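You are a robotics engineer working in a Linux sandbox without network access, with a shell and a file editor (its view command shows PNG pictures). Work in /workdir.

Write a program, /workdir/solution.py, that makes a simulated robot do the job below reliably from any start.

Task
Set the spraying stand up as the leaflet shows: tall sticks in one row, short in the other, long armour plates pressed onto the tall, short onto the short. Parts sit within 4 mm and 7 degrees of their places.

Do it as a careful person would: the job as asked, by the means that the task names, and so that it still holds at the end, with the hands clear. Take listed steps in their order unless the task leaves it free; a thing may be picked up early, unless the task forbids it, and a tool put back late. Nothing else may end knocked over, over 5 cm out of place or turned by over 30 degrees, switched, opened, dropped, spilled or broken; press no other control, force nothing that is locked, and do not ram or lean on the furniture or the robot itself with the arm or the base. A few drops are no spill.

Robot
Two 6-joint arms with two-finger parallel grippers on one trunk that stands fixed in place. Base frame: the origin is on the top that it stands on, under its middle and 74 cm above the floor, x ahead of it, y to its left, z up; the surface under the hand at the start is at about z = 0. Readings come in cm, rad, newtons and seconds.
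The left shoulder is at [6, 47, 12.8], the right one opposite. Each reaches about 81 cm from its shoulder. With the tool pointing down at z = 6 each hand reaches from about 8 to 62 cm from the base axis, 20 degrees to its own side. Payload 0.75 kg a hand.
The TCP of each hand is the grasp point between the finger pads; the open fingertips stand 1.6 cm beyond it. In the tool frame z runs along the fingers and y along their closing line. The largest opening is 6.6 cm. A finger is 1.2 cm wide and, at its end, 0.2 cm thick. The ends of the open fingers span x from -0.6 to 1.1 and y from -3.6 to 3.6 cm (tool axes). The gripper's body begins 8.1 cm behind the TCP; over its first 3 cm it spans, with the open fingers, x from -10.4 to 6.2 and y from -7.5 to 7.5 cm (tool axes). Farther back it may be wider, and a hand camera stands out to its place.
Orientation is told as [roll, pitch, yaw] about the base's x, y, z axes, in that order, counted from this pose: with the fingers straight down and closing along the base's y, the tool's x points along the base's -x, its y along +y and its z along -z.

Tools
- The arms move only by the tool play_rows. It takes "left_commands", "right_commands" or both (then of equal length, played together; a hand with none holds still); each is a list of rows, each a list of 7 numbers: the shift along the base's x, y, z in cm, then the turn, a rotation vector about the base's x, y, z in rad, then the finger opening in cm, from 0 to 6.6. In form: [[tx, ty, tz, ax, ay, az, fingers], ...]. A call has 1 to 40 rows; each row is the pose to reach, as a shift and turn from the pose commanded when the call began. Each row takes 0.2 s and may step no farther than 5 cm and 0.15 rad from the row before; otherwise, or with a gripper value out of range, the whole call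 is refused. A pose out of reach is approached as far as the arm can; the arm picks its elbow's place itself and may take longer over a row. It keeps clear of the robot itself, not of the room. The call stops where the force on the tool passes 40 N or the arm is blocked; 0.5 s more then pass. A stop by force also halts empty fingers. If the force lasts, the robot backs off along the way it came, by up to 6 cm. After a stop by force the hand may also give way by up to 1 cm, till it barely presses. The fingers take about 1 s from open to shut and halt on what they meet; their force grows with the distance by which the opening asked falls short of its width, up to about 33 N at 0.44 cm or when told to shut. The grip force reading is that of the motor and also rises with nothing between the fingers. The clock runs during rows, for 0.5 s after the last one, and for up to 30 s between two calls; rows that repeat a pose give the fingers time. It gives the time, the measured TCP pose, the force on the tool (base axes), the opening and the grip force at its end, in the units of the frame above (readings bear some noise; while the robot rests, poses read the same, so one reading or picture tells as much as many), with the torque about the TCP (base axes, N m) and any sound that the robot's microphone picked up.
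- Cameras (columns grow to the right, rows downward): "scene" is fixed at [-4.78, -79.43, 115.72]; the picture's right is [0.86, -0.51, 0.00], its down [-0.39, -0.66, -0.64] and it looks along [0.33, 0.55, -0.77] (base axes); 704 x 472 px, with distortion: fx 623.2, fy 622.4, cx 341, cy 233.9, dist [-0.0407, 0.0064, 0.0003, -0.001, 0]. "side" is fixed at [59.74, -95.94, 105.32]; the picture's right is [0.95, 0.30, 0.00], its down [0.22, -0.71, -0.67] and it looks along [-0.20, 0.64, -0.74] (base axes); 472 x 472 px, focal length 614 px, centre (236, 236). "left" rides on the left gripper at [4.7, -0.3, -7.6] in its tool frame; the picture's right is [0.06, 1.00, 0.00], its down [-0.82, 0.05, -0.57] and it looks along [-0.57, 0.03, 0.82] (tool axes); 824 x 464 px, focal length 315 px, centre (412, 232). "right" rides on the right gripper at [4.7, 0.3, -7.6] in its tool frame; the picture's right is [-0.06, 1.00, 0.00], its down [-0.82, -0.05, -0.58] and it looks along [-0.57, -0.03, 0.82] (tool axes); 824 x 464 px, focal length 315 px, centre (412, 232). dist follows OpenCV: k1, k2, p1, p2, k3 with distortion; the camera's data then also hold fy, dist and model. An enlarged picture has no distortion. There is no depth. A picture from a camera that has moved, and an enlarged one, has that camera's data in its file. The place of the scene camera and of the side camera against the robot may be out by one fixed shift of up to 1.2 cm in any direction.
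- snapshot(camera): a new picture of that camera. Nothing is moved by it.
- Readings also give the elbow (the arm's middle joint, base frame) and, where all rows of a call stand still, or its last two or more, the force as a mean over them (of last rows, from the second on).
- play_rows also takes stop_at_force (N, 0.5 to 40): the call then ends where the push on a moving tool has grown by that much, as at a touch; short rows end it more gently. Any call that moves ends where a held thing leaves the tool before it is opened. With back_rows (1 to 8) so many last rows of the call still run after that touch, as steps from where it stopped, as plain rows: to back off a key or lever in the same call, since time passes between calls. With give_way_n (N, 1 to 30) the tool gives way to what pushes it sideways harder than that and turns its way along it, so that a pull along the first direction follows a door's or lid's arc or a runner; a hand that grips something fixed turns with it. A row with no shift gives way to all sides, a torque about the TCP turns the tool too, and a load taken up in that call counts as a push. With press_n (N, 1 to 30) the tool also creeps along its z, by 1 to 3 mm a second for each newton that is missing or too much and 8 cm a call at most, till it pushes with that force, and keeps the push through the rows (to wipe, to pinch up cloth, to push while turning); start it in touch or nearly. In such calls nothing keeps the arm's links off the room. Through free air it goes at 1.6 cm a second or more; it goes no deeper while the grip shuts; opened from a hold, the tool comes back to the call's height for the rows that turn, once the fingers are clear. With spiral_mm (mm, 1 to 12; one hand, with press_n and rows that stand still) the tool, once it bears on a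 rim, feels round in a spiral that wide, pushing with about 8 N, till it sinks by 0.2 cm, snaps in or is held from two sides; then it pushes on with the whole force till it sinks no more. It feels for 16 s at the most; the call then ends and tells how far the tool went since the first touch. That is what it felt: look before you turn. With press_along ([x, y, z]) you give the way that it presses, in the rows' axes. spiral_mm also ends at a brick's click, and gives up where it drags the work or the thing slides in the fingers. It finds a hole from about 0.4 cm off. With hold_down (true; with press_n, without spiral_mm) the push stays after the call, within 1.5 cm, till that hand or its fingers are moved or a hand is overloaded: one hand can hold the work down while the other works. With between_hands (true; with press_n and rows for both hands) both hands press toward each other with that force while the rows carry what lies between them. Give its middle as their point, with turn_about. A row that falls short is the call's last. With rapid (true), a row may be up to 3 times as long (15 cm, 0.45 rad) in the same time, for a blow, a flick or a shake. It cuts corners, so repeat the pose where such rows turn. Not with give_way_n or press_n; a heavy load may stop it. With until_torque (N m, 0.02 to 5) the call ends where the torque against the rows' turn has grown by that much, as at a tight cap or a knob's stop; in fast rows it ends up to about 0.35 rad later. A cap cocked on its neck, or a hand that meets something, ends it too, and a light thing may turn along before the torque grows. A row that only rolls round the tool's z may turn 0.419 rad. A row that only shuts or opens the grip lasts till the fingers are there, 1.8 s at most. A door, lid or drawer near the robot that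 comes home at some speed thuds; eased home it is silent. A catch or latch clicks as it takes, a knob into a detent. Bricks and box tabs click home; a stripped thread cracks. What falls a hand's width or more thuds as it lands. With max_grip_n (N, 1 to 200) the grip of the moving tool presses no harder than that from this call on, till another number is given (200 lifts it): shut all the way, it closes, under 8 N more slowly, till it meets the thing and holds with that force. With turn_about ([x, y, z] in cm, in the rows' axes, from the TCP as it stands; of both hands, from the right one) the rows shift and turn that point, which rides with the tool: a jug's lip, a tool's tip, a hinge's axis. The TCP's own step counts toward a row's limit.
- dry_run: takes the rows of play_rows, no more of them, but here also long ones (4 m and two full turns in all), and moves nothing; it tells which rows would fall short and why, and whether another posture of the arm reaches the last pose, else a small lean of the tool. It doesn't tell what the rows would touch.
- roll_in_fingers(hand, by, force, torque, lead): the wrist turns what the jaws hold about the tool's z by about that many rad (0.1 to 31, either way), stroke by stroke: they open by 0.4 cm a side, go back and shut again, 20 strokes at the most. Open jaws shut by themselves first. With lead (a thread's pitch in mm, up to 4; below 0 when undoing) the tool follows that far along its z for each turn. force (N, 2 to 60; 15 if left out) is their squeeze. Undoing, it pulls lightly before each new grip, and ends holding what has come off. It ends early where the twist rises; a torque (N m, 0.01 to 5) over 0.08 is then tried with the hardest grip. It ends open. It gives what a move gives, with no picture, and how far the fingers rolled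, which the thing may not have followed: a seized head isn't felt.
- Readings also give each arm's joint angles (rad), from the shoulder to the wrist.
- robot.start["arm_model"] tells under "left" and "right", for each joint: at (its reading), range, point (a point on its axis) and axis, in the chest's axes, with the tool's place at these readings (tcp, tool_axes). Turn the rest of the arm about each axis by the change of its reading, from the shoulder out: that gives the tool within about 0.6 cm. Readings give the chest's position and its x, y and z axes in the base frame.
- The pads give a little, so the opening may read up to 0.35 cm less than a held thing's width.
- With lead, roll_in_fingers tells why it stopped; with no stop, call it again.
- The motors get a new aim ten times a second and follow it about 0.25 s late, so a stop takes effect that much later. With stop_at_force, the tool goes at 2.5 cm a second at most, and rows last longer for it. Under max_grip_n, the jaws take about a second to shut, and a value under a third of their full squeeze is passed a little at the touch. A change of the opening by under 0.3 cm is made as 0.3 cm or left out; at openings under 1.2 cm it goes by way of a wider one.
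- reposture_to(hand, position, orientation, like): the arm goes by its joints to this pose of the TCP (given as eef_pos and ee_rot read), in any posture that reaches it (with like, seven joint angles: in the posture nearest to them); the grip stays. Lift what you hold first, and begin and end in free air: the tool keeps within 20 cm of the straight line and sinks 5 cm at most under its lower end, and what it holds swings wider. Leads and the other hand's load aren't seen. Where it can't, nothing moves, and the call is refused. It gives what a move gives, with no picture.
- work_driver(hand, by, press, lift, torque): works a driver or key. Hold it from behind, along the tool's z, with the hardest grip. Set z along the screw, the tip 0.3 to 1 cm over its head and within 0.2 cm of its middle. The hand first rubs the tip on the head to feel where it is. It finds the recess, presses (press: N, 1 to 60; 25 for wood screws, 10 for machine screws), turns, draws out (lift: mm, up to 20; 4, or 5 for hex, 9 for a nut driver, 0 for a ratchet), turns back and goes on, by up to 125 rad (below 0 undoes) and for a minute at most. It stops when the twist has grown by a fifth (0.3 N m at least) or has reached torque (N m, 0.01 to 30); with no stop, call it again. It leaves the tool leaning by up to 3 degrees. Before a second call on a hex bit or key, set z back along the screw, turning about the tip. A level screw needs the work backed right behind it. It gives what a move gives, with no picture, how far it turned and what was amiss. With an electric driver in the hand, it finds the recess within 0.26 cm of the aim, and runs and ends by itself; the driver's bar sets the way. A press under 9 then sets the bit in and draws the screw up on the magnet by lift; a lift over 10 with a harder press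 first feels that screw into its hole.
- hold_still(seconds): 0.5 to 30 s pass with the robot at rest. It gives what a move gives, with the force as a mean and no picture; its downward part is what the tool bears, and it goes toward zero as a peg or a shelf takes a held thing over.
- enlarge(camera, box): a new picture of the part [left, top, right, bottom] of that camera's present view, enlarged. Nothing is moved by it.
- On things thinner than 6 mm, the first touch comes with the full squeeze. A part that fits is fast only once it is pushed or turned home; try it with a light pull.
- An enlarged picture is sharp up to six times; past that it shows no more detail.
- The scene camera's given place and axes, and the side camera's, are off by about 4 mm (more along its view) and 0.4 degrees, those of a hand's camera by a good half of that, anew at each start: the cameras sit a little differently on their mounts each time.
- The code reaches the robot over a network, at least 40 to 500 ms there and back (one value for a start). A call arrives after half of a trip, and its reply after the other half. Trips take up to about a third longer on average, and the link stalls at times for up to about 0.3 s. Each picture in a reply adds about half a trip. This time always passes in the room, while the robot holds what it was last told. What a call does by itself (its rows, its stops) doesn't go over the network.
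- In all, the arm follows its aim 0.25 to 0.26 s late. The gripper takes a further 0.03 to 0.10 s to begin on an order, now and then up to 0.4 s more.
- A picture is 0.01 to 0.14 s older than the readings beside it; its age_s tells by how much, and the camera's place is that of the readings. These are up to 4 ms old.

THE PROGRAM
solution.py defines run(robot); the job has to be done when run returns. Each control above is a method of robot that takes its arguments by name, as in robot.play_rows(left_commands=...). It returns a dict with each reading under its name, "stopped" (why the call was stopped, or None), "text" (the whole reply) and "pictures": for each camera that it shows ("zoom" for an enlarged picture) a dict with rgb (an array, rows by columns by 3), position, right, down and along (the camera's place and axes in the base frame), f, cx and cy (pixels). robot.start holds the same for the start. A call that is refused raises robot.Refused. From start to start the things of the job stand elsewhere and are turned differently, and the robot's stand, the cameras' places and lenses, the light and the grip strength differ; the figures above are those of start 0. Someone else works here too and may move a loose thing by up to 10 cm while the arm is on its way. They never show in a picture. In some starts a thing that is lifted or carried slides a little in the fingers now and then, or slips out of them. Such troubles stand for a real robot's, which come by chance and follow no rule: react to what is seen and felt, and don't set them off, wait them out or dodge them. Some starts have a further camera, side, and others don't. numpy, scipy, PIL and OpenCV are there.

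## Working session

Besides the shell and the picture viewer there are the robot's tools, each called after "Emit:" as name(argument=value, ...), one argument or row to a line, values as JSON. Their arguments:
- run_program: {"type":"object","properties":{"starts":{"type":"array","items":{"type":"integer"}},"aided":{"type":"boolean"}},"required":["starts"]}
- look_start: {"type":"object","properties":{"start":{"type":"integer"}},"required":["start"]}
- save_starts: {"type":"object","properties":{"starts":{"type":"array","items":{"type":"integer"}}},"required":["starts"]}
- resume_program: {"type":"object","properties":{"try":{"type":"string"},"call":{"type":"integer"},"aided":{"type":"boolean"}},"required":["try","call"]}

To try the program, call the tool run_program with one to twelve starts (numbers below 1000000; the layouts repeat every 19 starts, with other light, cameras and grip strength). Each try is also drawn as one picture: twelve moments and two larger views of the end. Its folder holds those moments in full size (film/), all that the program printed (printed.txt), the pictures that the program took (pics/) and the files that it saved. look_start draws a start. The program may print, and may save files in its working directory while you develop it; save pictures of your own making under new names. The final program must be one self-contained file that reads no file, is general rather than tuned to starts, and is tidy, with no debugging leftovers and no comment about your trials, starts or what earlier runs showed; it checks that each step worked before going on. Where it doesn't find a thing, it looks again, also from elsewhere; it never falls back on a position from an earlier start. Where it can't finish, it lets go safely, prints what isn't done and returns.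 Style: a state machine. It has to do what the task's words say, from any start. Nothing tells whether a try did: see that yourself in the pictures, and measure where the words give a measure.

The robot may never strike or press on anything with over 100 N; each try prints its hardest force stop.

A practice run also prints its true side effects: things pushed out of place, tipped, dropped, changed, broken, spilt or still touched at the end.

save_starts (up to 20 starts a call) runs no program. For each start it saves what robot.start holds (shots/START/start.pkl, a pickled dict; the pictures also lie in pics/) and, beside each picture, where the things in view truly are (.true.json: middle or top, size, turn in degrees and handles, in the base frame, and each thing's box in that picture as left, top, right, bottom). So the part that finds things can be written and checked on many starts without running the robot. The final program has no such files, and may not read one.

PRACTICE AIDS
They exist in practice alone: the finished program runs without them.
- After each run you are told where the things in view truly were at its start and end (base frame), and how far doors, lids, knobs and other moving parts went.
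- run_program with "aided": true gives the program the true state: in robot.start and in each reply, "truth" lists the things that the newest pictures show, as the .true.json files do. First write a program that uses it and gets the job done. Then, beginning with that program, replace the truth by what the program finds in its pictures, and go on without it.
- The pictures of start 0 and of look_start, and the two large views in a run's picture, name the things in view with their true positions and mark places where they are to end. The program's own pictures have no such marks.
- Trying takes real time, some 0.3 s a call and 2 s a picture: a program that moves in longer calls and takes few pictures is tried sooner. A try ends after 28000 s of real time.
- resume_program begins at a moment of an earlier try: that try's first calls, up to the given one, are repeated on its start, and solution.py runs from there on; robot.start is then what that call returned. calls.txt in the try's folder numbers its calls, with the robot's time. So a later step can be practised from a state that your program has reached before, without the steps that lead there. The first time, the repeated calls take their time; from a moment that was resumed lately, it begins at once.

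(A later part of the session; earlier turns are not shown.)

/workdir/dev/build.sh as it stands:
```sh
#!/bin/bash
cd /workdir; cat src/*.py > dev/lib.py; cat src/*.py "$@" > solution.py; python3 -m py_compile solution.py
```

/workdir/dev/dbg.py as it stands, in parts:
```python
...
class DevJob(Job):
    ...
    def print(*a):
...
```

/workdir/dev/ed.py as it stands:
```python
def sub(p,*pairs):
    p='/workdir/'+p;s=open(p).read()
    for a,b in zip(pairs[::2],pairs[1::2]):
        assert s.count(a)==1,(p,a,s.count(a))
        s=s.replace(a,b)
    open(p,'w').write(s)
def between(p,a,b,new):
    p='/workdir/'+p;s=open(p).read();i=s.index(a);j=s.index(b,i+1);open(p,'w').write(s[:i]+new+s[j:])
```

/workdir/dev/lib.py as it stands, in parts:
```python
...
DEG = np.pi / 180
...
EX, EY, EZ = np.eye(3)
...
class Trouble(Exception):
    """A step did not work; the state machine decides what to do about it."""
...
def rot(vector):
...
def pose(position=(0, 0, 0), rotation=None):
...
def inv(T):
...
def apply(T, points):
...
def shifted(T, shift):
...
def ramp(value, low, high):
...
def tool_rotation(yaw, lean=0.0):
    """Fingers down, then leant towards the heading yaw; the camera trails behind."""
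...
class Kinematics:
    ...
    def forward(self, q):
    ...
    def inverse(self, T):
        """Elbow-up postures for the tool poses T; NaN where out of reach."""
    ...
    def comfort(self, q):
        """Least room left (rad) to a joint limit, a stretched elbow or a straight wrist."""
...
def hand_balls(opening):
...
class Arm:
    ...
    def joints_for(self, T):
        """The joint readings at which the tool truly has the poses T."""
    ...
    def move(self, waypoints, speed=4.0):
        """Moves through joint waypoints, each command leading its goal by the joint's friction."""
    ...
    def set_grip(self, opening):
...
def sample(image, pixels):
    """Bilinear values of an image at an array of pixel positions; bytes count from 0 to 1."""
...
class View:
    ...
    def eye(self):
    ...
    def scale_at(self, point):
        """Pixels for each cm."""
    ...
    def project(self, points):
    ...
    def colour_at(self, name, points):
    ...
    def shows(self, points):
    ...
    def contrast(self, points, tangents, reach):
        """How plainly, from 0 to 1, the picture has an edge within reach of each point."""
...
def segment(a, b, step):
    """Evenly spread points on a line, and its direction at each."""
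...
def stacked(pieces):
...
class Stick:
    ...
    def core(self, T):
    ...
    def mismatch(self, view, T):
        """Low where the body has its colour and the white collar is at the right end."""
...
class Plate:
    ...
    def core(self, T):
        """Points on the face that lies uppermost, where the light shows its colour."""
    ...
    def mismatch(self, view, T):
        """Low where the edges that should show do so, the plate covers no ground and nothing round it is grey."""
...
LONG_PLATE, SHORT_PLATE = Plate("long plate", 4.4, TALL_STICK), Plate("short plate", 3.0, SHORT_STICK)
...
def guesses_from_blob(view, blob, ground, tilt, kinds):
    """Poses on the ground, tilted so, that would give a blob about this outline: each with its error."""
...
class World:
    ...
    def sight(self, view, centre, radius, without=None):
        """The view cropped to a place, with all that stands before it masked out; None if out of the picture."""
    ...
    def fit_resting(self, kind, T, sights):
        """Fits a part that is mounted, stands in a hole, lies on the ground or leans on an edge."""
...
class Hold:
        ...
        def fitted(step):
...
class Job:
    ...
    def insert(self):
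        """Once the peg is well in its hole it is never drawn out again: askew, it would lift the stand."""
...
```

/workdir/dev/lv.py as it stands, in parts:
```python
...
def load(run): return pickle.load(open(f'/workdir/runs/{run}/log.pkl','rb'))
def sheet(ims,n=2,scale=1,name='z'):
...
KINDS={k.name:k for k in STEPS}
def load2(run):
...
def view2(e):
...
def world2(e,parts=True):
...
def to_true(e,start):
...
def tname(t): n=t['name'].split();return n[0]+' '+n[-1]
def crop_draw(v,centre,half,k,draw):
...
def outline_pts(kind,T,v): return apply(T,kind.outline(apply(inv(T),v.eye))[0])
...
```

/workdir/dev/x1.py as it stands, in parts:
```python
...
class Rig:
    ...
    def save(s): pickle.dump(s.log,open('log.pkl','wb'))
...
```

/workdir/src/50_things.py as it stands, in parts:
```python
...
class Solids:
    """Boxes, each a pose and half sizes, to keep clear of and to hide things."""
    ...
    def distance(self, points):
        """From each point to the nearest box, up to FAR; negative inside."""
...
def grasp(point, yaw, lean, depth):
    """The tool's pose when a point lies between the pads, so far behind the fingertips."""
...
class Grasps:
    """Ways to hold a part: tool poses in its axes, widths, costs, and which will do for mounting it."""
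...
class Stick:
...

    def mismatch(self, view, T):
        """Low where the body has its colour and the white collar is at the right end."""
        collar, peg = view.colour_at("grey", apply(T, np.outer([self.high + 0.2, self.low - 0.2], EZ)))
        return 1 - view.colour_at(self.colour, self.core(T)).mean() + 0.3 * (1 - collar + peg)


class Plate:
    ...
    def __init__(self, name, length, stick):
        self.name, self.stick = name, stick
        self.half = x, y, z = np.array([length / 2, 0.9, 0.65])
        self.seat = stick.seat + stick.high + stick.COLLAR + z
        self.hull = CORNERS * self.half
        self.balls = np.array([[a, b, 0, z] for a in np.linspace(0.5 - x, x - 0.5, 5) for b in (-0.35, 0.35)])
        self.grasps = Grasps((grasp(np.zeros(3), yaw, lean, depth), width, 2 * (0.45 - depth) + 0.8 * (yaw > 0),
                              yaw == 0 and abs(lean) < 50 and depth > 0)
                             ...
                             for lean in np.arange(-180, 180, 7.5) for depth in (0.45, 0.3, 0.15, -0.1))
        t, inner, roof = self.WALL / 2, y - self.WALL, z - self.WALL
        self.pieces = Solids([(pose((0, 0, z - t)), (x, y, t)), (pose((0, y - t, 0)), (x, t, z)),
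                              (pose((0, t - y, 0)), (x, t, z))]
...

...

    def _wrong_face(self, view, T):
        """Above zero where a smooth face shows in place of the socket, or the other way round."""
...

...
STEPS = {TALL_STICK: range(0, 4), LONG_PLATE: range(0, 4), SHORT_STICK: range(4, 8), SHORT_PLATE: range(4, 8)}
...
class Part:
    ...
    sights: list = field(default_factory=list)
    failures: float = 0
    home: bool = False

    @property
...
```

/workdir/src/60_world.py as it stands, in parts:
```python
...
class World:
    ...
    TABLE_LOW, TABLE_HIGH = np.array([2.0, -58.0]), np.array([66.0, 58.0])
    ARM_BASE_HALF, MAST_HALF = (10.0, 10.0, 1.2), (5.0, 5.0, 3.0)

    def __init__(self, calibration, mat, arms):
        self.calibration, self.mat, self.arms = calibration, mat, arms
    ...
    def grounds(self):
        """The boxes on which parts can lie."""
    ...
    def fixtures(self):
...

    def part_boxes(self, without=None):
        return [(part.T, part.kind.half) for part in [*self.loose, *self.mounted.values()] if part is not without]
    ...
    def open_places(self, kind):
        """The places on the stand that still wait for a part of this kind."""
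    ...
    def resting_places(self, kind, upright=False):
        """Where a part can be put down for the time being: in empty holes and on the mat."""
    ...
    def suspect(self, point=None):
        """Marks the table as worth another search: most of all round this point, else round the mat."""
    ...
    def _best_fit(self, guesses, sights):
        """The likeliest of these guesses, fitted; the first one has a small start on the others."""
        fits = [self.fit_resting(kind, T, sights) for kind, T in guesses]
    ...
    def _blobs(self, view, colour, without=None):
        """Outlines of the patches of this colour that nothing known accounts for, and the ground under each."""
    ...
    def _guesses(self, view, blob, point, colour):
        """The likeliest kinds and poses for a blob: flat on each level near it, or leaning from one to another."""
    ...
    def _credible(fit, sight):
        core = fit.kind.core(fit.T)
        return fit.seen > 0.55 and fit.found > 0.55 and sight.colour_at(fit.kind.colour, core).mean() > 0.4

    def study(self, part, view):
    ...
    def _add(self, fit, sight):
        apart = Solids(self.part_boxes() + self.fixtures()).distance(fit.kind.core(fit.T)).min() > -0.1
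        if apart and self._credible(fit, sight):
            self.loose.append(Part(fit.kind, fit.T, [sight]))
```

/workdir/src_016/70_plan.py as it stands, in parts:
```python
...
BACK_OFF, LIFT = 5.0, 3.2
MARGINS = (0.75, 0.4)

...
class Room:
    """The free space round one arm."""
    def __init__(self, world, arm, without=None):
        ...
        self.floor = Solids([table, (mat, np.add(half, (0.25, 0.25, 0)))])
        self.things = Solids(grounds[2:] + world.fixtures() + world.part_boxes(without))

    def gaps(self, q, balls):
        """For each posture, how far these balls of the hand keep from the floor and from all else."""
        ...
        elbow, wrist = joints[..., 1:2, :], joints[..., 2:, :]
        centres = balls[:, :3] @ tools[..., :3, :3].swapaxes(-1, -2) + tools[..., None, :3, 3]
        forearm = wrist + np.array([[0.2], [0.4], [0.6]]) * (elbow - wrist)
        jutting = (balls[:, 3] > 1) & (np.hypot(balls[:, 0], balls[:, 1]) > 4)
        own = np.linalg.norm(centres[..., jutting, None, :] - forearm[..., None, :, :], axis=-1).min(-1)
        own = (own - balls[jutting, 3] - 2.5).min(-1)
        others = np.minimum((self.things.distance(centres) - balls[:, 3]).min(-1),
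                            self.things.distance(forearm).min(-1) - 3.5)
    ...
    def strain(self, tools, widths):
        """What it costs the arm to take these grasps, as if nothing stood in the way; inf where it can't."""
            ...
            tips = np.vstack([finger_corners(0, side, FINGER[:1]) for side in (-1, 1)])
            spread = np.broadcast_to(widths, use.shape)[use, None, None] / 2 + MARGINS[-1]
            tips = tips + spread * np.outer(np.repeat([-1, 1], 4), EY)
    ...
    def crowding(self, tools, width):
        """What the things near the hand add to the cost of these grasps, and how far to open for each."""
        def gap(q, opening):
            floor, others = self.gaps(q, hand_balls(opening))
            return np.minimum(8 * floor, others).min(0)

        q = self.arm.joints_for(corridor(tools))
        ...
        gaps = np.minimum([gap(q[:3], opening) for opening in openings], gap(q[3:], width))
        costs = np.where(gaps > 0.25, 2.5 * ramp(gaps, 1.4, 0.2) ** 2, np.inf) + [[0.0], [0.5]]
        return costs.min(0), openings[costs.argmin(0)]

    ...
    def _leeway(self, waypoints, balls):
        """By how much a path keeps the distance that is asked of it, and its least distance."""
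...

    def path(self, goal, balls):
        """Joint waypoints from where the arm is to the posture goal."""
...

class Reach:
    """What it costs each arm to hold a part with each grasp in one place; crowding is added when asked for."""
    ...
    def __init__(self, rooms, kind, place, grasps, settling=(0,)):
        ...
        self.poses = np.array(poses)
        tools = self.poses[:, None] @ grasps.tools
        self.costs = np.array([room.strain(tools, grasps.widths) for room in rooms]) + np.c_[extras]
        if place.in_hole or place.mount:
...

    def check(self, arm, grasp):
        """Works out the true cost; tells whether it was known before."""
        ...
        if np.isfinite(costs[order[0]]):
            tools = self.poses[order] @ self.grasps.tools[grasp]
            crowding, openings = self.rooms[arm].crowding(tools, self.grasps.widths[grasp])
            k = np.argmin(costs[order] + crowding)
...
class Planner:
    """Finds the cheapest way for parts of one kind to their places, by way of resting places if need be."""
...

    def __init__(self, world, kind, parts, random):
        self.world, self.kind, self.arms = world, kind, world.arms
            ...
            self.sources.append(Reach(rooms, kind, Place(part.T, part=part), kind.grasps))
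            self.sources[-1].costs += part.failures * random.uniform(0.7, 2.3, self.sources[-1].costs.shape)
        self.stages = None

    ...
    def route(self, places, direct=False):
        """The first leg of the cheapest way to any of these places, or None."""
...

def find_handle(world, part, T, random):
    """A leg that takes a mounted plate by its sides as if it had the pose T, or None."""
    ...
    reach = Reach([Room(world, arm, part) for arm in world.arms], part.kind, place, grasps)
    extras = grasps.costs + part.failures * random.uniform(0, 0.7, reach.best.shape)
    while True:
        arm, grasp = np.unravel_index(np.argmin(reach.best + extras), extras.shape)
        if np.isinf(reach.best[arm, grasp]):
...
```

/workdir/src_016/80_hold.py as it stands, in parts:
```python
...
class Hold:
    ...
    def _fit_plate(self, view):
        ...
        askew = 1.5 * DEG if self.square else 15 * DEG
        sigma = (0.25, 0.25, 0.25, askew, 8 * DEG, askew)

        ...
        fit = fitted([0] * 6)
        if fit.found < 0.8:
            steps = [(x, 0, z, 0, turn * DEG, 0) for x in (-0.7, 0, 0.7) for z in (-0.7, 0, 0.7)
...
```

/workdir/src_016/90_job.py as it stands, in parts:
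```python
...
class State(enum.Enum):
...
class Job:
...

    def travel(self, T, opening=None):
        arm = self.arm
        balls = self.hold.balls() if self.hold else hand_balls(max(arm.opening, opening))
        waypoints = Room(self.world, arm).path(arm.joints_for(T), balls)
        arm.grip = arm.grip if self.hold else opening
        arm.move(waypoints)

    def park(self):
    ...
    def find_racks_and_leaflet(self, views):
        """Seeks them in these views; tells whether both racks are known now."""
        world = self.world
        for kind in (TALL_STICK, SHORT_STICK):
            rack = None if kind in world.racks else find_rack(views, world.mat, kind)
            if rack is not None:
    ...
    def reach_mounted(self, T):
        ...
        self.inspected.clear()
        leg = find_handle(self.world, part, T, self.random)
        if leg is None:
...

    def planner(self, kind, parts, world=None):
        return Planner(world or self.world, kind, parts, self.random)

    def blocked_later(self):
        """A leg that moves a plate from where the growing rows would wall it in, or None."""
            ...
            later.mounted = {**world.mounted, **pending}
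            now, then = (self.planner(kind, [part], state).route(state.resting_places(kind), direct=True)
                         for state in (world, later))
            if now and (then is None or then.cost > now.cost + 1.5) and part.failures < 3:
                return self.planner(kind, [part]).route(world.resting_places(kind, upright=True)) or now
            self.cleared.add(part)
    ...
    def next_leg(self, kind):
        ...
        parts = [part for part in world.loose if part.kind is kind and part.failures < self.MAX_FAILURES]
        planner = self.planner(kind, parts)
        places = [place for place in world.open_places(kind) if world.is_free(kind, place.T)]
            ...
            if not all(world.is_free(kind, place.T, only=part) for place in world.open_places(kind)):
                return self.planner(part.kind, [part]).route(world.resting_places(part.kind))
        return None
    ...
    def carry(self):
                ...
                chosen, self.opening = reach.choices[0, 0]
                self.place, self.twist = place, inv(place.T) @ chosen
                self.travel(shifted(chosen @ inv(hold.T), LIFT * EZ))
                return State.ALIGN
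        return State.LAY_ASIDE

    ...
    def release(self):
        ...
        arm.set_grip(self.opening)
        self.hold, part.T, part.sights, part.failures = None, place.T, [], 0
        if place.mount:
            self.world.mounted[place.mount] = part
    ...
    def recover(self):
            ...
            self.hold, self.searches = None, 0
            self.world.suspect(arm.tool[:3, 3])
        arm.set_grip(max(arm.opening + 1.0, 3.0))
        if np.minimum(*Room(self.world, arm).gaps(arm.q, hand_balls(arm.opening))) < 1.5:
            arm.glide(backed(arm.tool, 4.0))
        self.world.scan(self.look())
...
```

View /workdir/v/z.png

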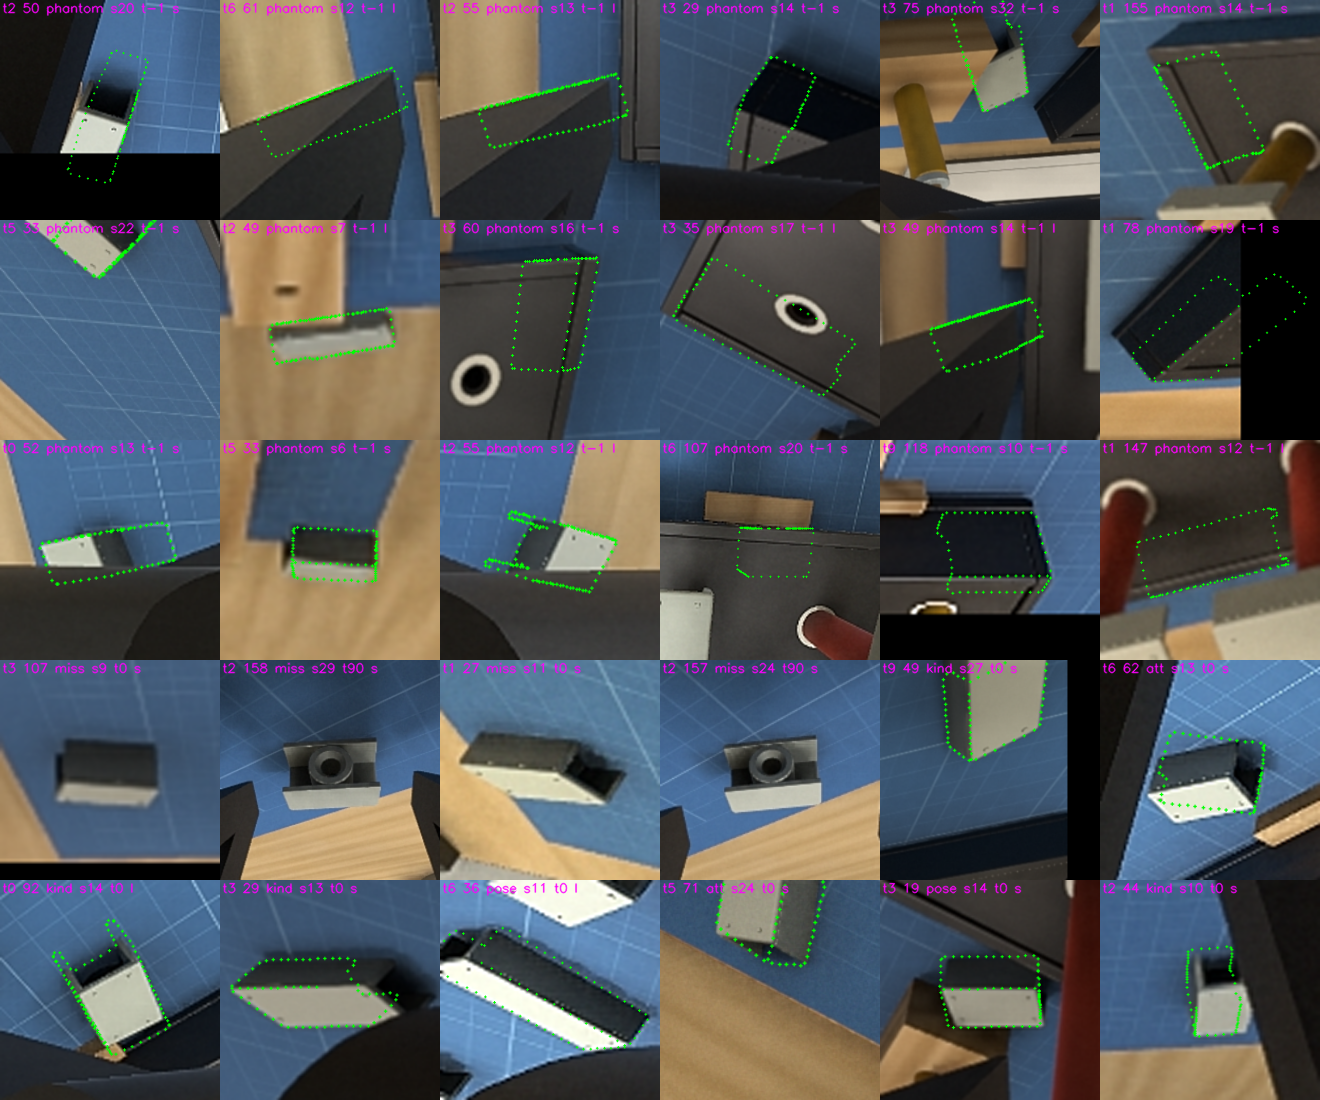

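```bash
cd /workdir/dev; cat > f3.py <<'E'
from e1 import *
R=pickle.load(open('/workdir/v/e1.pkl','rb'));C={};out=[];last=None
for run,i,r,sc,tilt,c,k,T in R:
    if r=='miss': continue
    C.setdefault(run,None);C[run]=C[run] or load2(run);e=C[run][i]
    if last!=(run,i): v=view2(e);w=world2(e);w.loose=[p for p in w.loose if isinstance(p.kind,Stick)];last=(run,i)
    kind=KINDS[k];s=w.sight(v,T[:3,3],3.);f=w.fit_resting(kind,T,[s]);T=f.T
    ax=np.abs(T[2,:3]).argmax();o=[a for a in range(3) if a!=ax];P=np.zeros((4,3));P[:,ax]=np.sign(T[2,ax]);P[:,o]=[(-1,-1),(1,-1),(1,1),(-1,1)];P=apply(T,P*kind.half)
    ed=[]
    for a,b in zip(P,np.roll(P,1,0)):
        p,t=segment(a,b,.25);ed.append(s.contrast(p,t,round(.05*sc)+1).mean())
    light=np.median(np.log(sample(s.rgb,s.project(kind.core(T)))[:,1]/256+4))-e['bal'][2]
    out.append((r[:2]=='ok',r=='phantom',f.seen,f.found,kind.mismatch(s,T),np.nan_to_num(np.sort(ed))[0],np.nan_to_num(np.sort(ed))[1],np.nanmean(ed),light,s.colour_at('grey',kind.core(T)).mean(),sc))
X=np.array(out,float);np.save('/workdir/v/f3.npy',X)
names='seen found mism e0 e1 em light grey sc'.split()
for nm,m in(('ok',X[:,0]>0),('ph',X[:,1]>0),('wrong',(X[:,:2]==0).all(1))):
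    print(nm,m.sum())
    for j,n in enumerate(names): print('  ',n,np.nanpercentile(X[m,2+j],[0,2,5,10,25,50,75,90,95,98,100]))
E
python3 f3.py
```

```text
ok 347
   seen [0.54 0.65 0.8  0.89 1.   1.   1.   1.   1.   1.   1.  ]
   found [0.36 0.74 0.8  0.83 0.89 0.95 0.99 1.   1.   1.   1.  ]
   mism [-0.46 -0.41 -0.38 -0.36 -0.33 -0.27 -0.13  0.03  0.2   0.9   2.18]
   e0 [0.   0.39 0.71 0.91 1.   1.   1.   1.   1.   1.   1.  ]
   e1 [0.34 0.78 0.86 0.97 1.   1.   1.   1.   1.   1.   1.  ]
   em [0.39 0.75 0.89 0.97 1.   1.   1.   1.   1.   1.   1.  ]
   light [-0.44 -0.06  0.06  0.18  0.41  0.62  0.71  0.8   0.85  0.9   0.94]
   grey [0.68 0.85 0.99 1.   1.   1.   1.   1.   1.   1.   1.  ]
   sc [ 6.1   8.34 10.16 11.39 14.65 21.75 23.96 27.24 27.98 28.51 29.65]
ph 44
   seen [0.08 0.15 0.2  0.31 0.51 0.64 0.92 1.   1.   1.   1.  ]
   found [0.   0.09 0.18 0.34 0.6  0.69 0.82 0.96 0.97 1.   1.  ]
   mism [-0.08 -0.06 -0.05 -0.01  0.09  0.3   0.68  1.34  1.66  2.19  3.79]
   e0 [0.   0.   0.   0.   0.   0.13 0.76 0.94 1.   1.   1.  ]
   e1 [0.   0.   0.   0.01 0.18 0.46 0.93 1.   1.   1.   1.  ]
   em [0.06 0.18 0.24 0.26 0.39 0.63 0.9  0.97 1.   1.   1.  ]
   light [-3.22 -1.51 -0.64 -0.62 -0.49 -0.28  0.38  0.64  0.77  0.86  0.9 ]
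   grey [0.   0.26 0.36 0.44 0.64 0.76 0.89 1.   1.   1.   1.  ]
   sc [ 6.12  6.21  6.63 10.25 12.07 14.32 20.41 23.14 24.56 28.52 32.  ]
wrong 26
   seen [0.56 0.56 0.57 0.6  0.68 0.83 0.93 1.   1.   1.   1.  ]
   found [0.4  0.4  0.44 0.58 0.64 0.74 0.85 0.9  0.94 0.98 1.  ]
   mism [-0.19 -0.15 -0.11 -0.09 -0.07  0.03  0.2   0.38  0.4   0.77  1.13]
   e0 [0.   0.   0.   0.   0.19 0.5  0.88 0.93 0.93 0.97 1.  ]
   e1 [0.29 0.35 0.43 0.47 0.69 0.93 0.98 1.   1.   1.   1.  ]
   em [0.48 0.52 0.58 0.61 0.75 0.83 0.95 0.97 0.98 0.99 1.  ]
   light [-0.36  0.04  0.46  0.49  0.59  0.65  0.73  0.82  0.86  0.87  0.88]
   grey [0.6  0.63 0.67 0.69 0.84 0.97 1.   1.   1.   1.   1.  ]
   sc [ 6.14  6.33  6.92  8.31 11.1  12.53 14.95 25.44 27.89 30.59 33.12]
```

```bash
cd /workdir/dev; cat > ed1.py <<'E'
from ed import *
sub('src/50_things.py','''    def mismatch(self, view, T):
        """Low where the body has''','''    def shows_in(self, view, T):
        return view.colour_at(self.colour, self.core(T)).mean() > 0.4

    def mismatch(self, view, T):
        """Low where the body has''','''    def _wrong_face(self''','''    def shows_in(self, view, T):
        """Whether the upper face is grey and has edges all round."""
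        axis = np.abs(T[2, :3]).argmax()
        corners = np.insert([(-1, -1), (1, -1), (1, 1), (-1, 1)], axis, np.sign(T[2, axis]), axis=1)
        corners = apply(T, corners * self.half)
        points, tangents = stacked(segment(a, b, 0.25) for a, b in zip(corners, np.roll(corners, 1, 0)))
        plain = view.contrast(points, tangents, round(0.05 * view.scale_at(T[:3, 3])) + 1)[view.shows(points)]
        return view.colour_at(self.colour, self.core(T)).mean() > 0.6 and plain.sum() > 0.75 * len(plain)

    def _wrong_face(self''')
sub('src/60_world.py','''        core = fit.kind.core(fit.T)
        return fit.seen > 0.55 and fit.found > 0.55 and sight.colour_at(fit.kind.colour, core).mean() > 0.4
''','''        return fit.seen > 0.55 and fit.found > 0.55 and fit.kind.shows_in(sight, fit.T)
''','''        if apart and self._credible(fit, sight):''','''        if apart and self._credible(fit, sight) and (isinstance(fit.kind, Stick) or min(fit.seen, fit.found) > 0.75):''',
'"""The likeliest of these guesses, fitted; the first one has a small start on the others."""','"""The likeliest of these guesses, fitted."""')
E
python3 ed1.py; ./build.sh; cat > f4.py <<'E'
from e1 import *
R=pickle.load(open('/workdir/v/e1.pkl','rb'));C={};ims=[]
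for run,i,r,sc,tilt,c,k,T in R:
    if not(r=='miss' and sc>9): continue
    C.setdefault(run,None);C[run]=C[run] or load2(run);e=C[run][i];v=view2(e);w=world2(e);w.loose=[p for p in w.loose if isinstance(p.kind,Stick)]
    print(run,i,round(sc),tilt,k)
    for blob,point in w._blobs(v,'grey'):
        if np.linalg.norm(point-T[:3,3])<3:
            G=w._guesses(v,blob,point,'grey');print('  blob',cv2.contourArea(blob.astype(np.float32))/sc**2,len(G))
            if G:
                s=w.sight(v,point,3.);f=w._best_fit(G,[s]);print('  ',f.kind.name,f.T[2,:3],f.seen,f.found,f.kind.shows_in(s,f.T))
    h=int(3.6*sc);f=lambda:cv2.resize(crop_draw(v,T[:3,3],h,1,lambda d:None),(160,160));ims.append(f());v.raw=np.dstack([v.masks['grey']&v.masks['free']]*3);ims.append(f())
sheet(ims,8)
E
python3 f4.py
```

```text
016_start2 157 24 90 short plate
  blob 4.668887919547449 6
   short plate [-0. -1. -0.] 1.0 0.5 False
016_start2 158 29 90 short plate
  blob 3.479461385143433 6
   short plate [-0. -0. -1.] 1.0 0.38461538461538464 False
016_start2 173 23 90 short plate
  blob 4.295597924934738 4
   short plate [-0.  0. -1.] 1.0 0.5471698113207547 True
016_start5 68 29 90 long plate
  blob 6.498400054199183 4
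   long plate [-0.  1. -0.] 1.0 0.4895833333333333 True
016_start3 107 9 0 short plate
016_start1 19 10 0 short plate
016_start1 27 11 0 short plate
  blob 6.365405810361946 32
   short plate [-0.01 -0.03  1.  ] 1.0 0.9230769230769231 True
```

View /workdir/v/z.png

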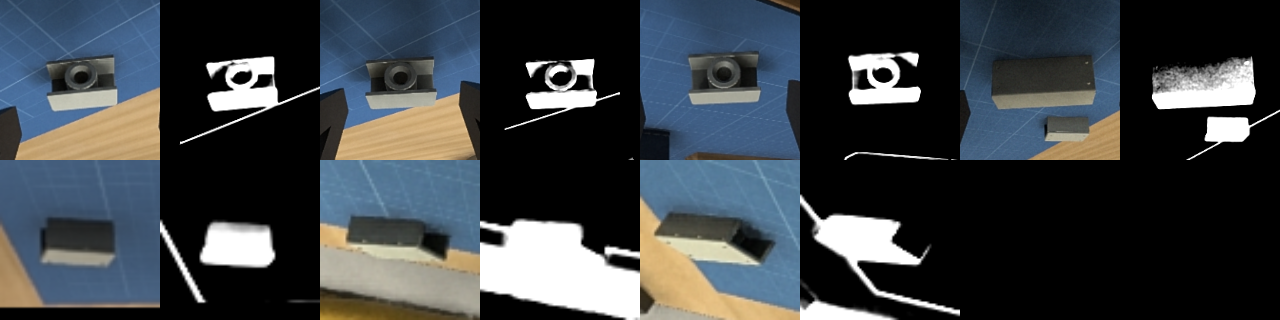

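```bash
cd /workdir/dev; cat > f5.py <<'E'
from e1 import *
ims=[]
for run,st,i in(('016_start2',2,157),('016_start2',2,173),('016_start5',5,68)):
    e=load2(run)[i];v=view2(e);w=world2(e);W=to_true(e,st);print(e['state'],e['marks'],e['hold'],v.eye)
    for t in e['truth']:
        if 'plate' in t['name'] and t['tilt']==90 and t['centre'][2]<5:
            print(t['name'],t['centre'],t['yaw']);c=apply(inv(W),t['centre']);kind=KINDS[tname(t)];w.loose=[]
            if v.scale_at(c)<20: continue
            T=pose(c,rot(EZ*t['yaw']*DEG)@rot(EX*90*DEG));s=w.sight(v,c,3.)
            F=[w.fit_resting(kind,U,[s]) for U in(T,T@pose(rotation=rot(EX*np.pi)))];print([(f.found,kind.mismatch(s,f.T)) for f in F])
            ims.append(crop_draw(v,c,100,2,lambda d:d(outline_pts(kind,T,v),(0,255,0))))
            for blob,point in w._blobs(v,'grey'):
                if np.linalg.norm(point-c)<3: print(point,[(round(x[0],2),x[1].name[0],x[2][2,:3].round().tolist()) for x in sorted(guesses_from_blob(v,blob,.8,np.eye(3),[LONG_PLATE,SHORT_PLATE]),key=lambda g:g[0])[:6]])
sheet(ims,3)
E
python3 f5.py
```

```text
APPROACH 153 None [33.17 -5.86  9.93]
short bent armour plate [24.5, 0.0, 1.7] -120.0
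[(np.float64(0.9365079365079365), np.float64(-0.20657023813761444)), (np.float64(0.8513513513513513), np.float64(0.023123390980842373))]
[22.73  0.64  1.4 ] [(np.float64(0.12), 's', [0.0, 0.0, 1.0]), (np.float64(0.12), 's', [0.0, 0.0, -1.0]), (np.float64(0.14), 's', [0.0, 1.0, 0.0]), (np.float64(0.14), 's', [0.0, -1.0, 0.0]), (np.float64(0.21), 'l', [0.0, 0.0, -1.0]), (np.float64(0.21), 'l', [0.0, 0.0, 1.0])]
APPROACH 201 None [12.29 -0.99  7.69]
short bent armour plate [24.4, 4.9, 1.7] 120.0
[(np.float64(0.8548387096774194), np.float64(-0.28330786162921523)), (np.float64(0.7681159420289855), np.float64(0.04703566774982648))]
[24.11  5.64  1.4 ] [(np.float64(0.12), 's', [0.0, 0.0, 1.0]), (np.float64(0.12), 's', [0.0, 0.0, -1.0]), (np.float64(0.13), 's', [0.0, 1.0, 0.0]), (np.float64(0.13), 's', [0.0, -1.0, 0.0]), (np.float64(0.24), 'l', [0.0, 0.0, -1.0]), (np.float64(0.24), 'l', [0.0, 0.0, 1.0])]
GRIP 170 None [27.45 -8.34  7.42]
long bent armour plate [22.6, 0.1, 1.7] 30.0
[(np.float64(0.8333333333333334), np.float64(-0.16346052889905838)), (np.float64(0.6212121212121212), np.float64(0.17233274408586685))]
[22.51  0.93  1.4 ] [(np.float64(0.14), 'l', [0.0, 0.0, 1.0]), (np.float64(0.14), 'l', [0.0, 0.0, -1.0]), (np.float64(0.19), 'l', [0.0, -1.0, 0.0]), (np.float64(0.19), 'l', [0.0, 1.0, 0.0]), (np.float64(0.31), 'l', [0.0, 0.0, 1.0]), (np.float64(0.31), 'l', [0.0, 0.0, -1.0])]
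long bent armour plate [47.1, 38.3, 0.9] 110.0
```

View /workdir/v/z.png

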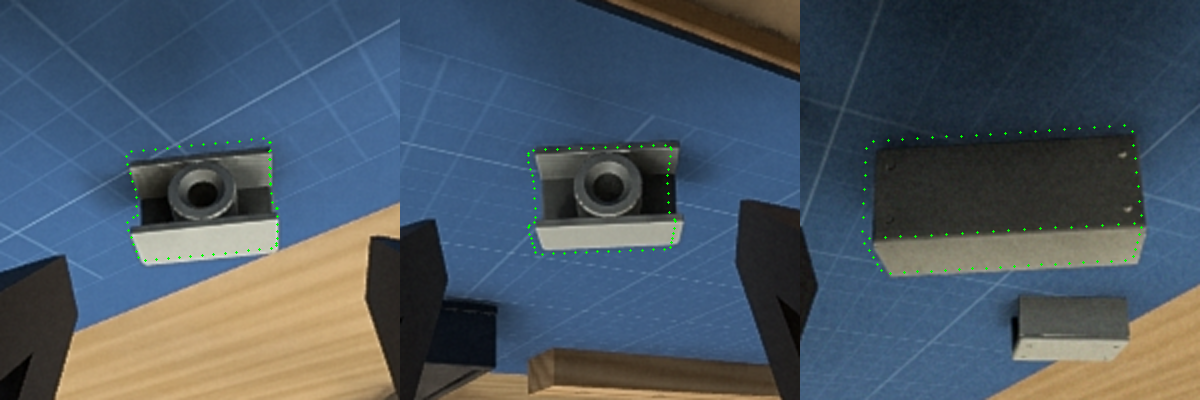

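```bash
cd /workdir/dev; python3 e2.py; sed -i 's/sigma = (0.25, 0.25, 0.25, askew, 8 \* DEG, askew)/sigma = (0.25, 0.1 if self.square else 0.25, 0.25, askew, 8 * DEG, askew)/; s/if fit.found < 0.8:/if fit.found < 0.9:/' ../src/80_hold.py; ./build.sh; time python3 e2.py; (python3 e1.py > ../v/e1.txt 2>&1 &)
```

```text
0 209 ok 1.0 found [0.71 0.8  0.91 0.96] mean [-0.03  0.03  0.07  0.07 -0.05] sd [ 0.09  0.11  0.09 12.65  0.36] p98 [0.26 0.2  0.23 8.58 0.76]
1 209 ok 1.0 found [0.69 0.78 0.91 0.96] mean [-0.04  0.03  0.09  0.42 -0.05] sd [ 0.1   0.11  0.13 12.83  0.38] p98 [ 0.33  0.2   0.28 11.28  0.87]
repeat p90 [0.04 0.01 0.08 0.24 2.92 0.12] max [ 0.2   0.67  0.79 23.46 11.31  0.31]
0 209 ok 1.0 found [0.71 0.8  0.91 0.96] mean [-0.03  0.03  0.07  0.09 -0.05] sd [ 0.09  0.11  0.09 12.65  0.36] p98 [0.26 0.2  0.23 8.58 0.76]
1 209 ok 1.0 found [0.69 0.79 0.91 0.96] mean [-0.04  0.03  0.09  0.36 -0.05] sd [ 0.1   0.11  0.13 12.81  0.38] p98 [ 0.33  0.2   0.3  11.15  0.87]
repeat p90 [0.04 0.01 0.08 0.25 2.79 0.12] max [ 0.2   0.68  0.8  49.89 11.33  0.29]
real	0m24.771s
user	0m47.224s
sys	0m1.573s
```

```bash
cd /workdir; tail -22 runs/016_start6/trace.txt | cut -c1-220; cat dev/b3.py | head -30; cat dev/x_self.py | head -40
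```

```text
GRIP>CARRY call 460-465 look 124 t 788.2 cpu 0.4 
## Could not bring the part over its place: there is no free way for the right arm
CARRY>RECOVER call 465-466 look 125 t None cpu 0.2  hold [0.09 0.01 1.96] found 0.98 seen 1.00 miss [24.34  2.33]
RECOVER>CARRY call 466-466 look 125 t None cpu 0.0  hold [0.09 0.01 1.96] found 0.98 seen 1.00 miss [24.34  2.33]
## Could not bring the part over its place: there is no free way for the right arm
CARRY>RECOVER call 466-467 look 126 t None cpu 0.2  hold [0.09 0.01 1.96] found 0.97 seen 1.00 miss [24.33  2.35]
RECOVER>CARRY call 467-467 look 126 t None cpu 0.0  hold [0.09 0.01 1.96] found 0.97 seen 1.00 miss [24.33  2.35]
## Could not bring the part over its place: there is no free way for the right arm
CARRY>RECOVER call 467-468 look 127 t None cpu 0.2  hold [0.09 0.01 1.95] found 0.98 seen 1.00 miss [24.31  2.35]
RECOVER>CARRY call 468-468 look 127 t None cpu 0.0  hold [0.09 0.01 1.95] found 0.98 seen 1.00 miss [24.31  2.35]
## Could not bring the part over its place: there is no free way for the right arm
CARRY>RECOVER call 468-469 look 128 t None cpu 0.2  hold [0.09 0.01 1.95] found 0.98 seen 1.00 miss [24.3   2.36]
RECOVER>CARRY call 469-469 look 128 t None cpu 0.0  hold [0.09 0.01 1.95] found 0.98 seen 1.00 miss [24.3   2.36]
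## Could not bring the part over its place: there is no free way for the right arm
CARRY>RECOVER call 469-470 look 129 t None cpu 0.2  hold [0.09 0.01 1.95] found 0.98 seen 1.00 miss [24.3   2.37]
RECOVER>CARRY call 470-470 look 129 t None cpu 0.0  hold [0.09 0.01 1.95] found 0.98 seen 1.00 miss [24.3   2.37]
## Could not bring the part over its place: there is no free way for the right arm
CARRY>RECOVER call 470-471 look 130 t None cpu 0.2  hold [0.09 0.01 1.95] found 1.00 seen 1.00 miss [24.28  2.37]
## Could not get rid of a part that is held badly: there is no free way for the right arm
LAY_ASIDE>RECOVER call 471-471 look 130 t None cpu 0.3  hold [0.09 0.01 1.95] found 1.00 seen 1.00 miss [24.28  2.37]
## Not done: short plate 2
FINISH>FINISH call 471-473 look 130 t 798.7 cpu 0.0  hold [0.09 0.01 1.95] found 1.00 seen 1.00 miss [48.49 20.35]
from lv import *
class Fake:
    def __init__(s,n): s.start=pickle.load(open(f'/workdir/shots/{n}/start.pkl','rb'))
def true_world(n):
    T=truth(n);tall=np.mean([t[1] for t in T if t[0]=='tall stick'],0);short=np.mean([t[1] for t in T if t[0]=='short stick'],0)
    m=(tall+short)[:2]/2-[8.65,0];r=Fake(n);cal=Calibration(('left','right'),np.r_[m+[6,0],0]);arms=[Arm(r,h,cal) for h in('left','right')]
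    w=World(cal,flat_pose(*m,0),arms);w.racks={TALL_STICK:pose([*tall[:2],1.75]),SHORT_STICK:pose([*short[:2],1.75])}
    w.leaflet=w.mat@pose((17.5,0,0))
    K={k.name:k for k in STEPS}
    for name,c,yaw,tilt,ft in T:
        k=K[name];R=rot(EZ*yaw*DEG);c=c.copy()
        if tilt==90: R=R@rot(EX*90*DEG)
        elif tilt:
            d=c[:2]-m;e=np.abs(d)-MAT_HALF;i=e.argmax();out=np.eye(3)[i]*np.sign(d[i]);R=rot(np.cross(EZ,out)*tilt*DEG)@R
        elif 'plate' in name: c[2]=ft[0]+.65
        w.loose.append(Part(k,pose(c,R)))
    return w
def park(a): a.q=a.kin.inverse(pose(a.kin.shoulder+(26,0,12),tool_rotation(0,10*DEG)))
def yl(T):
    z=T[:3,2];x=T[:3,0];y=T[:3,1];h=np.arctan2(-y[0],y[1]);d=np.array([np.cos(h),np.sin(h),0]);return f'{h/DEG:.0f}/{np.arctan2(z@d,-z[2])/DEG:.0f}'
if __name__=='__main__':
  for n in map(int,sys.argv[1:]):
    w=true_world(n);print('==',n,w.mat[:2,3]);t0=time.time()
    for a in w.arms: park(a)
    for kind in STEPS:
        target=None;out=[]
        while w.open_places(kind):
            P=Planner(w,kind,[p for p in w.loose if p.kind is kind])
            legs=[(P.route([pl]),pl) for pl in w.open_places(kind) if target in(None,pl.mount)]
            ok=[l for l in legs if l[0]]


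import pickle,time
def run(robot):
    cal=Calibration(('left','right'),np.zeros(3));arms=[Arm(robot,n,cal) for n in('left','right')]
    rng=np.random.default_rng(int(abs(robot.start['left_eef_pos'][0])*1000));out=[];t0=time.time()
    for a in arms:
        a.move([a.kin.inverse(pose(a.kin.shoulder+(27,0,11),tool_rotation(0,10*DEG)))])
    while time.time()-t0<420:
        a=arms[rng.integers(2)]
        p=np.array([rng.uniform(2,30),a.side*rng.uniform(-15,52),rng.uniform(1.5,8)])
        R=tool_rotation(rng.uniform(-np.pi,np.pi),rng.uniform(-55,55)*DEG)
        far=p+unit(np.r_[rng.uniform(0.3,1),-a.side*rng.uniform(-.3,.8),rng.uniform(0,1)])*14
        Ts=np.array([pose(x,R) for x in np.linspace(far,p,15)]);q=a.kin.inverse(Ts)
        if a.kin.comfort(q).min()<0.03 or np.abs(np.diff(q,axis=0)).max()>0.3: continue
        qs=np.vstack([np.linspace(a.command,q[0],9)[1:-1],q]);origin=a.kin.forward(a.command);P=a.kin.forward(qs);grip=float(rng.choice([3.3,6.6]))
        rows=np.c_[P[:,:3,3]-origin[:3,3],rotvec(P[:,:3,:3]@origin[:3,:3].T),np.full(len(P),grip)]
        try: r=robot.dry_run(**{a.name+'_commands':rows.tolist()})
        except robot.Refused as e: out.append((a.name,qs,grip,'REF'+str(e)));continue
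        out.append((a.name,qs,grip,{k:v for k,v in r.items() if k!='pictures'}))
    pickle.dump(out,open('self.pkl','wb'));print(len(out))
    for o in out[:4]: print(str(o[3])[:500])
```

```bash
cd /workdir/dev; cat > ed1.py <<'E'
from ed import *
sub('src/60_world.py','''    ARM_BASE_HALF, MAST_HALF = (10.0, 10.0, 1.2), (5.0, 5.0, 3.0)
''','''    ARM_BASE_HALF, MAST_HALF = (10.0, 10.0, 1.2), (5.0, 5.0, 3.0)
    ARM_BASE_GUARD, MAST_GUARD = (11.3, 11.1, 8.7), (6.3, 6.3, 6.9)
''','''    def part_boxes(self''','''    def guards(self):
        """The boxes round the robot's body that its controller lets no hand enter, going by its own readings."""
        return [(pose(), self.MAST_GUARD)] + [(pose(arm.kin.shoulder * [1, 1, 0]), half) for arm in self.arms
                                              for half in (self.ARM_BASE_GUARD, (5.8, 5.8, 17.0))]

    def part_boxes(self''')
sub('src/70_plan.py','MARGINS = (0.75, 0.4)','MARGINS, MARGIN_COSTS = (0.75, 0.4, 0.25), (0.0, 0.5, 2.0)',
'''        self.things = Solids(grounds[2:] + world.fixtures() + world.part_boxes(without))
''','''        self.things = Solids(grounds[2:] + world.fixtures() + world.part_boxes(without))
        self.guards = Solids(world.guards())
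''',
'''        centres = balls[:, :3] @ tools[..., :3, :3].swapaxes(-1, -2) + tools[..., None, :3, 3]
''','''        centres, as_read = (balls[:, :3] @ T[..., :3, :3].swapaxes(-1, -2) + T[..., None, :3, 3]
                            for T in (tools, self.arm.kin.forward(q)))
''',
'''        own = (own - balls[jutting, 3] - 2.5).min(-1)
''','''        own = np.minimum((own - balls[jutting, 3] - 2.5).min(-1), (self.guards.distance(as_read) - balls[:, 3]).min(-1))
''',
'''/ 2 + MARGINS[-1]''','''/ 2 + MARGINS[1]''',
'''        def gap(q, opening):
            floor, others = self.gaps(q, hand_balls(opening))
            return np.minimum(8 * floor, others).min(0)
''','''        def gap(q, opening):
            floor, others = self.gaps(q, hand_balls(opening))
            return np.minimum(np.where(floor > 0.03, 8 * floor, -1), others).min(0)
''',
'''        costs = np.where(gaps > 0.25, 2.5 * ramp(gaps, 1.4, 0.2) ** 2, np.inf) + [[0.0], [0.5]]
''','''        costs = 2.5 * ramp(gaps, 1.4, 0.2) ** 2 + 16 * ramp(gaps, 0.25, -0.15) + np.c_[list(MARGIN_COSTS)]
        costs[~(gaps > -0.15)] = np.inf
''')
between('src/70_plan.py','    def path(self','class Reach','''    def _detours(self, start, goal):
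        """Joint waypoints between two postures: the plainest first, then some at random."""
        kin, random = self.arm.kin, np.random.default_rng(0)
        up = np.eye(6)[1] * kin.signs[1]
        lifts = sorted(itertools.product((0, 0.12, 0.25, 0.45), repeat=2), key=sum)
        drawn_in = kin.inverse(pose(kin.shoulder + (30, 0, 14), tool_rotation(0, 15 * DEG)))
        ends = [np.r_[q[0], drawn_in[1:5], q[5]] for q in (start, goal)]
        yield from ([start + a * up, goal + b * up] for a, b in lifts)
        yield from ([start + a * up, *ends, goal + b * up] for a, b in lifts)
        for _ in range(300):
            shares = np.sort(random.uniform(-0.3, 1.3, (2, 6)).clip(0, 1), 0)
            vias = start + shares * (goal - start) + random.normal(0, 0.15, (2, 6)) + random.uniform(0, 0.4) * up
            if kin.comfort(vias).min() > 0.03:
                yield [start + random.uniform(0, 0.15) * up, *vias, goal + random.uniform(0, 0.15) * up]

    def path(self, goal, balls):
        """Joint waypoints from where the arm is to the posture goal, or None."""
        start, best = self.arm.q, (-np.inf, None)
        if self.arm.kin.comfort(goal) < 0:
            return None
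        for count, detour in enumerate(self._detours(start, goal)):
            waypoints = [start, *detour, goal]
            leeway, least = self._leeway(waypoints, balls)
            if least > -0.3 and leeway > best[0]:
                best = leeway, [b for a, b in zip(waypoints, waypoints[1:]) if np.any(a != b)] or [goal]
            if best[0] >= -0.01 * max(count - 30, 0):
                break
        return best[1]


''')
sub('src/70_plan.py','''    def check(self, arm, grasp):''','''    def shun(self, part):
        """Makes a part dearer by its failures, and most of all the grasps like those that failed."""
        self.costs += 1.5 * part.failures
        for arm, tool in part.failed_grasps:
            cosines = (np.einsum("...ij,ij->...", self.tools[..., :3, :3], tool[:3, :3]) - 1) / 2
            index = [room.arm for room in self.rooms].index(arm)
            self.costs[index] += 4 * ramp(np.arccos(cosines.clip(-1, 1)), 40 * DEG, 5 * DEG)
        self.best = self.costs.min(1) + self.UNCHECKED

    def check(self, arm, grasp):''',
'''        tools = self.poses[:, None] @ grasps.tools
        self.costs = np.array([room.strain(tools, grasps''','''        self.tools = self.poses[:, None] @ grasps.tools
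        self.costs = np.array([room.strain(self.tools, grasps''',
'''            tools = self.poses[order] @ self.grasps.tools[grasp]
            crowding, openings = self.rooms[arm].crowding(tools, self.grasps.widths[grasp])''',
'''            crowding, openings = self.rooms[arm].crowding(self.tools[order, grasp], self.grasps.widths[grasp])''',
'def __init__(self, world, kind, parts, random):','def __init__(self, world, kind, parts):',
'''            self.sources[-1].costs += part.failures * random.uniform(0.7, 2.3, self.sources[-1].costs.shape)
''','''            self.sources[-1].shun(part)
''','def find_handle(world, part, T, random):','def find_handle(world, part, T):',
'''    extras = grasps.costs + part.failures * random.uniform(0, 0.7, reach.best.shape)
''','''    reach.shun(part)
''','np.argmin(reach.best + extras), extras.shape)','np.argmin(reach.best + grasps.costs), reach.best.shape)')
sub('src/50_things.py','''    failures: float = 0
''','''    failures: float = 0
    failed_grasps: list = field(default_factory=list)
''')
between('src/50_things.py','        self.grasps = Grasps((grasp(np.zeros(3), yaw','        t, inner, roof','''        leans, depths = np.arange(-180, 180, 7.5), (0.45, 0.3, 0.15, -0.1)
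        across = [(grasp(np.zeros(3), 0, lean, depth), 2 * y, 2 * (0.45 - depth), abs(lean) < 50 and depth > 0)
                  for lean in leans for depth in depths]
        endwise = [(grasp(np.zeros(3), 90, lean, depth), length, 2 * (0.45 - depth) + 0.8, False)
                   for lean in leans for depth in depths]
        flatwise = [(pose(rotation=rot(EX * side * DEG)) @ grasp(np.zeros(3), 0, lean, depth), 2 * z, 1.4 - 2 * depth, False)
                    for side in (-90, 90) for lean in leans[np.abs(leans) < 61] for depth in depths[:3:2]]
        self.grasps = Grasps(across + endwise + flatwise)
''')
sub('src/90_job.py','''    def travel(self, T, opening=None):
        arm = self.arm
        balls = self.hold.balls() if self.hold else hand_balls(max(arm.opening, opening))
        waypoints = Room(self.world, arm).path(arm.joints_for(T), balls)
        arm.grip = arm.grip if self.hold else opening
        arm.move(waypoints)
''','''    def try_travel(self, T, opening=None):
        """Takes the tool to the pose T, if there is a free way; empty fingers open so far."""
        arm = self.arm
        balls = self.hold.balls() if self.hold else hand_balls(max(arm.opening, opening))
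        waypoints = Room(self.world, arm).path(arm.joints_for(T), balls)
        if waypoints is not None:
            arm.grip = arm.grip if self.hold else opening
            arm.move(waypoints)
        return waypoints is not None

    def travel(self, T, opening=None):
        if not self.try_travel(T, opening):
            raise Trouble(f"there is no free way for the {self.arm.name} arm")
''','leg = find_handle(self.world, part, T, self.random)','self.leg = leg = find_handle(self.world, part, T)',
'''    def planner(self, kind, parts, world=None):
        return Planner(world or self.world, kind, parts, self.random)

''','',
'self.planner(kind, [part], state)','Planner(state, kind, [part])',
'return self.planner(kind, [part]).route(world.resting_places(kind, upright','return Planner(world, kind, [part]).route(world.resting_places(kind, upright',
'self.planner(kind, parts)','Planner(world, kind, parts)','self.planner(part.kind, [part])','Planner(world, part.kind, [part])',
'''                self.place, self.twist = place, inv(place.T) @ chosen
                self.travel(shifted(chosen @ inv(hold.T), LIFT * EZ))
                return State.ALIGN
''','''                self.place, self.twist = place, inv(place.T) @ chosen
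                if self.try_travel(shifted(chosen @ inv(hold.T), LIFT * EZ)):
                    return State.ALIGN
''',
'''        world = self.world
        kind = next((kind for kind in STEPS if world.open_places(kind)), None)
''','''        world, self.leg = self.world, None
        kind = next((kind for kind in STEPS if world.open_places(kind)), None)
''',
'''        self.hold, part.T, part.sights, part.failures = None, place.T, [], 0
''','''        self.hold = self.leg = None
        part.T, part.sights, part.failures, part.failed_grasps = place.T, [], 0, []
''',
'''            self.world.suspect(arm.tool[:3, 3])
        arm.set_grip(max''','''            self.world.suspect(arm.tool[:3, 3])
        elif self.leg:
            self.leg.part.failed_grasps.append((self.leg.arm, self.leg.part.T @ self.leg.grasp))
        arm.set_grip(max''')
E
python3 ed1.py; ./build.sh; cat ../v/e1.txt; python3 - <<'E'
import pickle
X=pickle.load(open('/workdir/v/self.pkl','rb'));print(type(X),len(X),str(X[0])[:600])
E
```

```text
<class 'list'> 48751 ('017_start6', 'right', array([ 1.37576617,  0.65421355,  1.28291846, -0.26279605,  0.87606555,
        0.67558017]), 3.3, 0)
```

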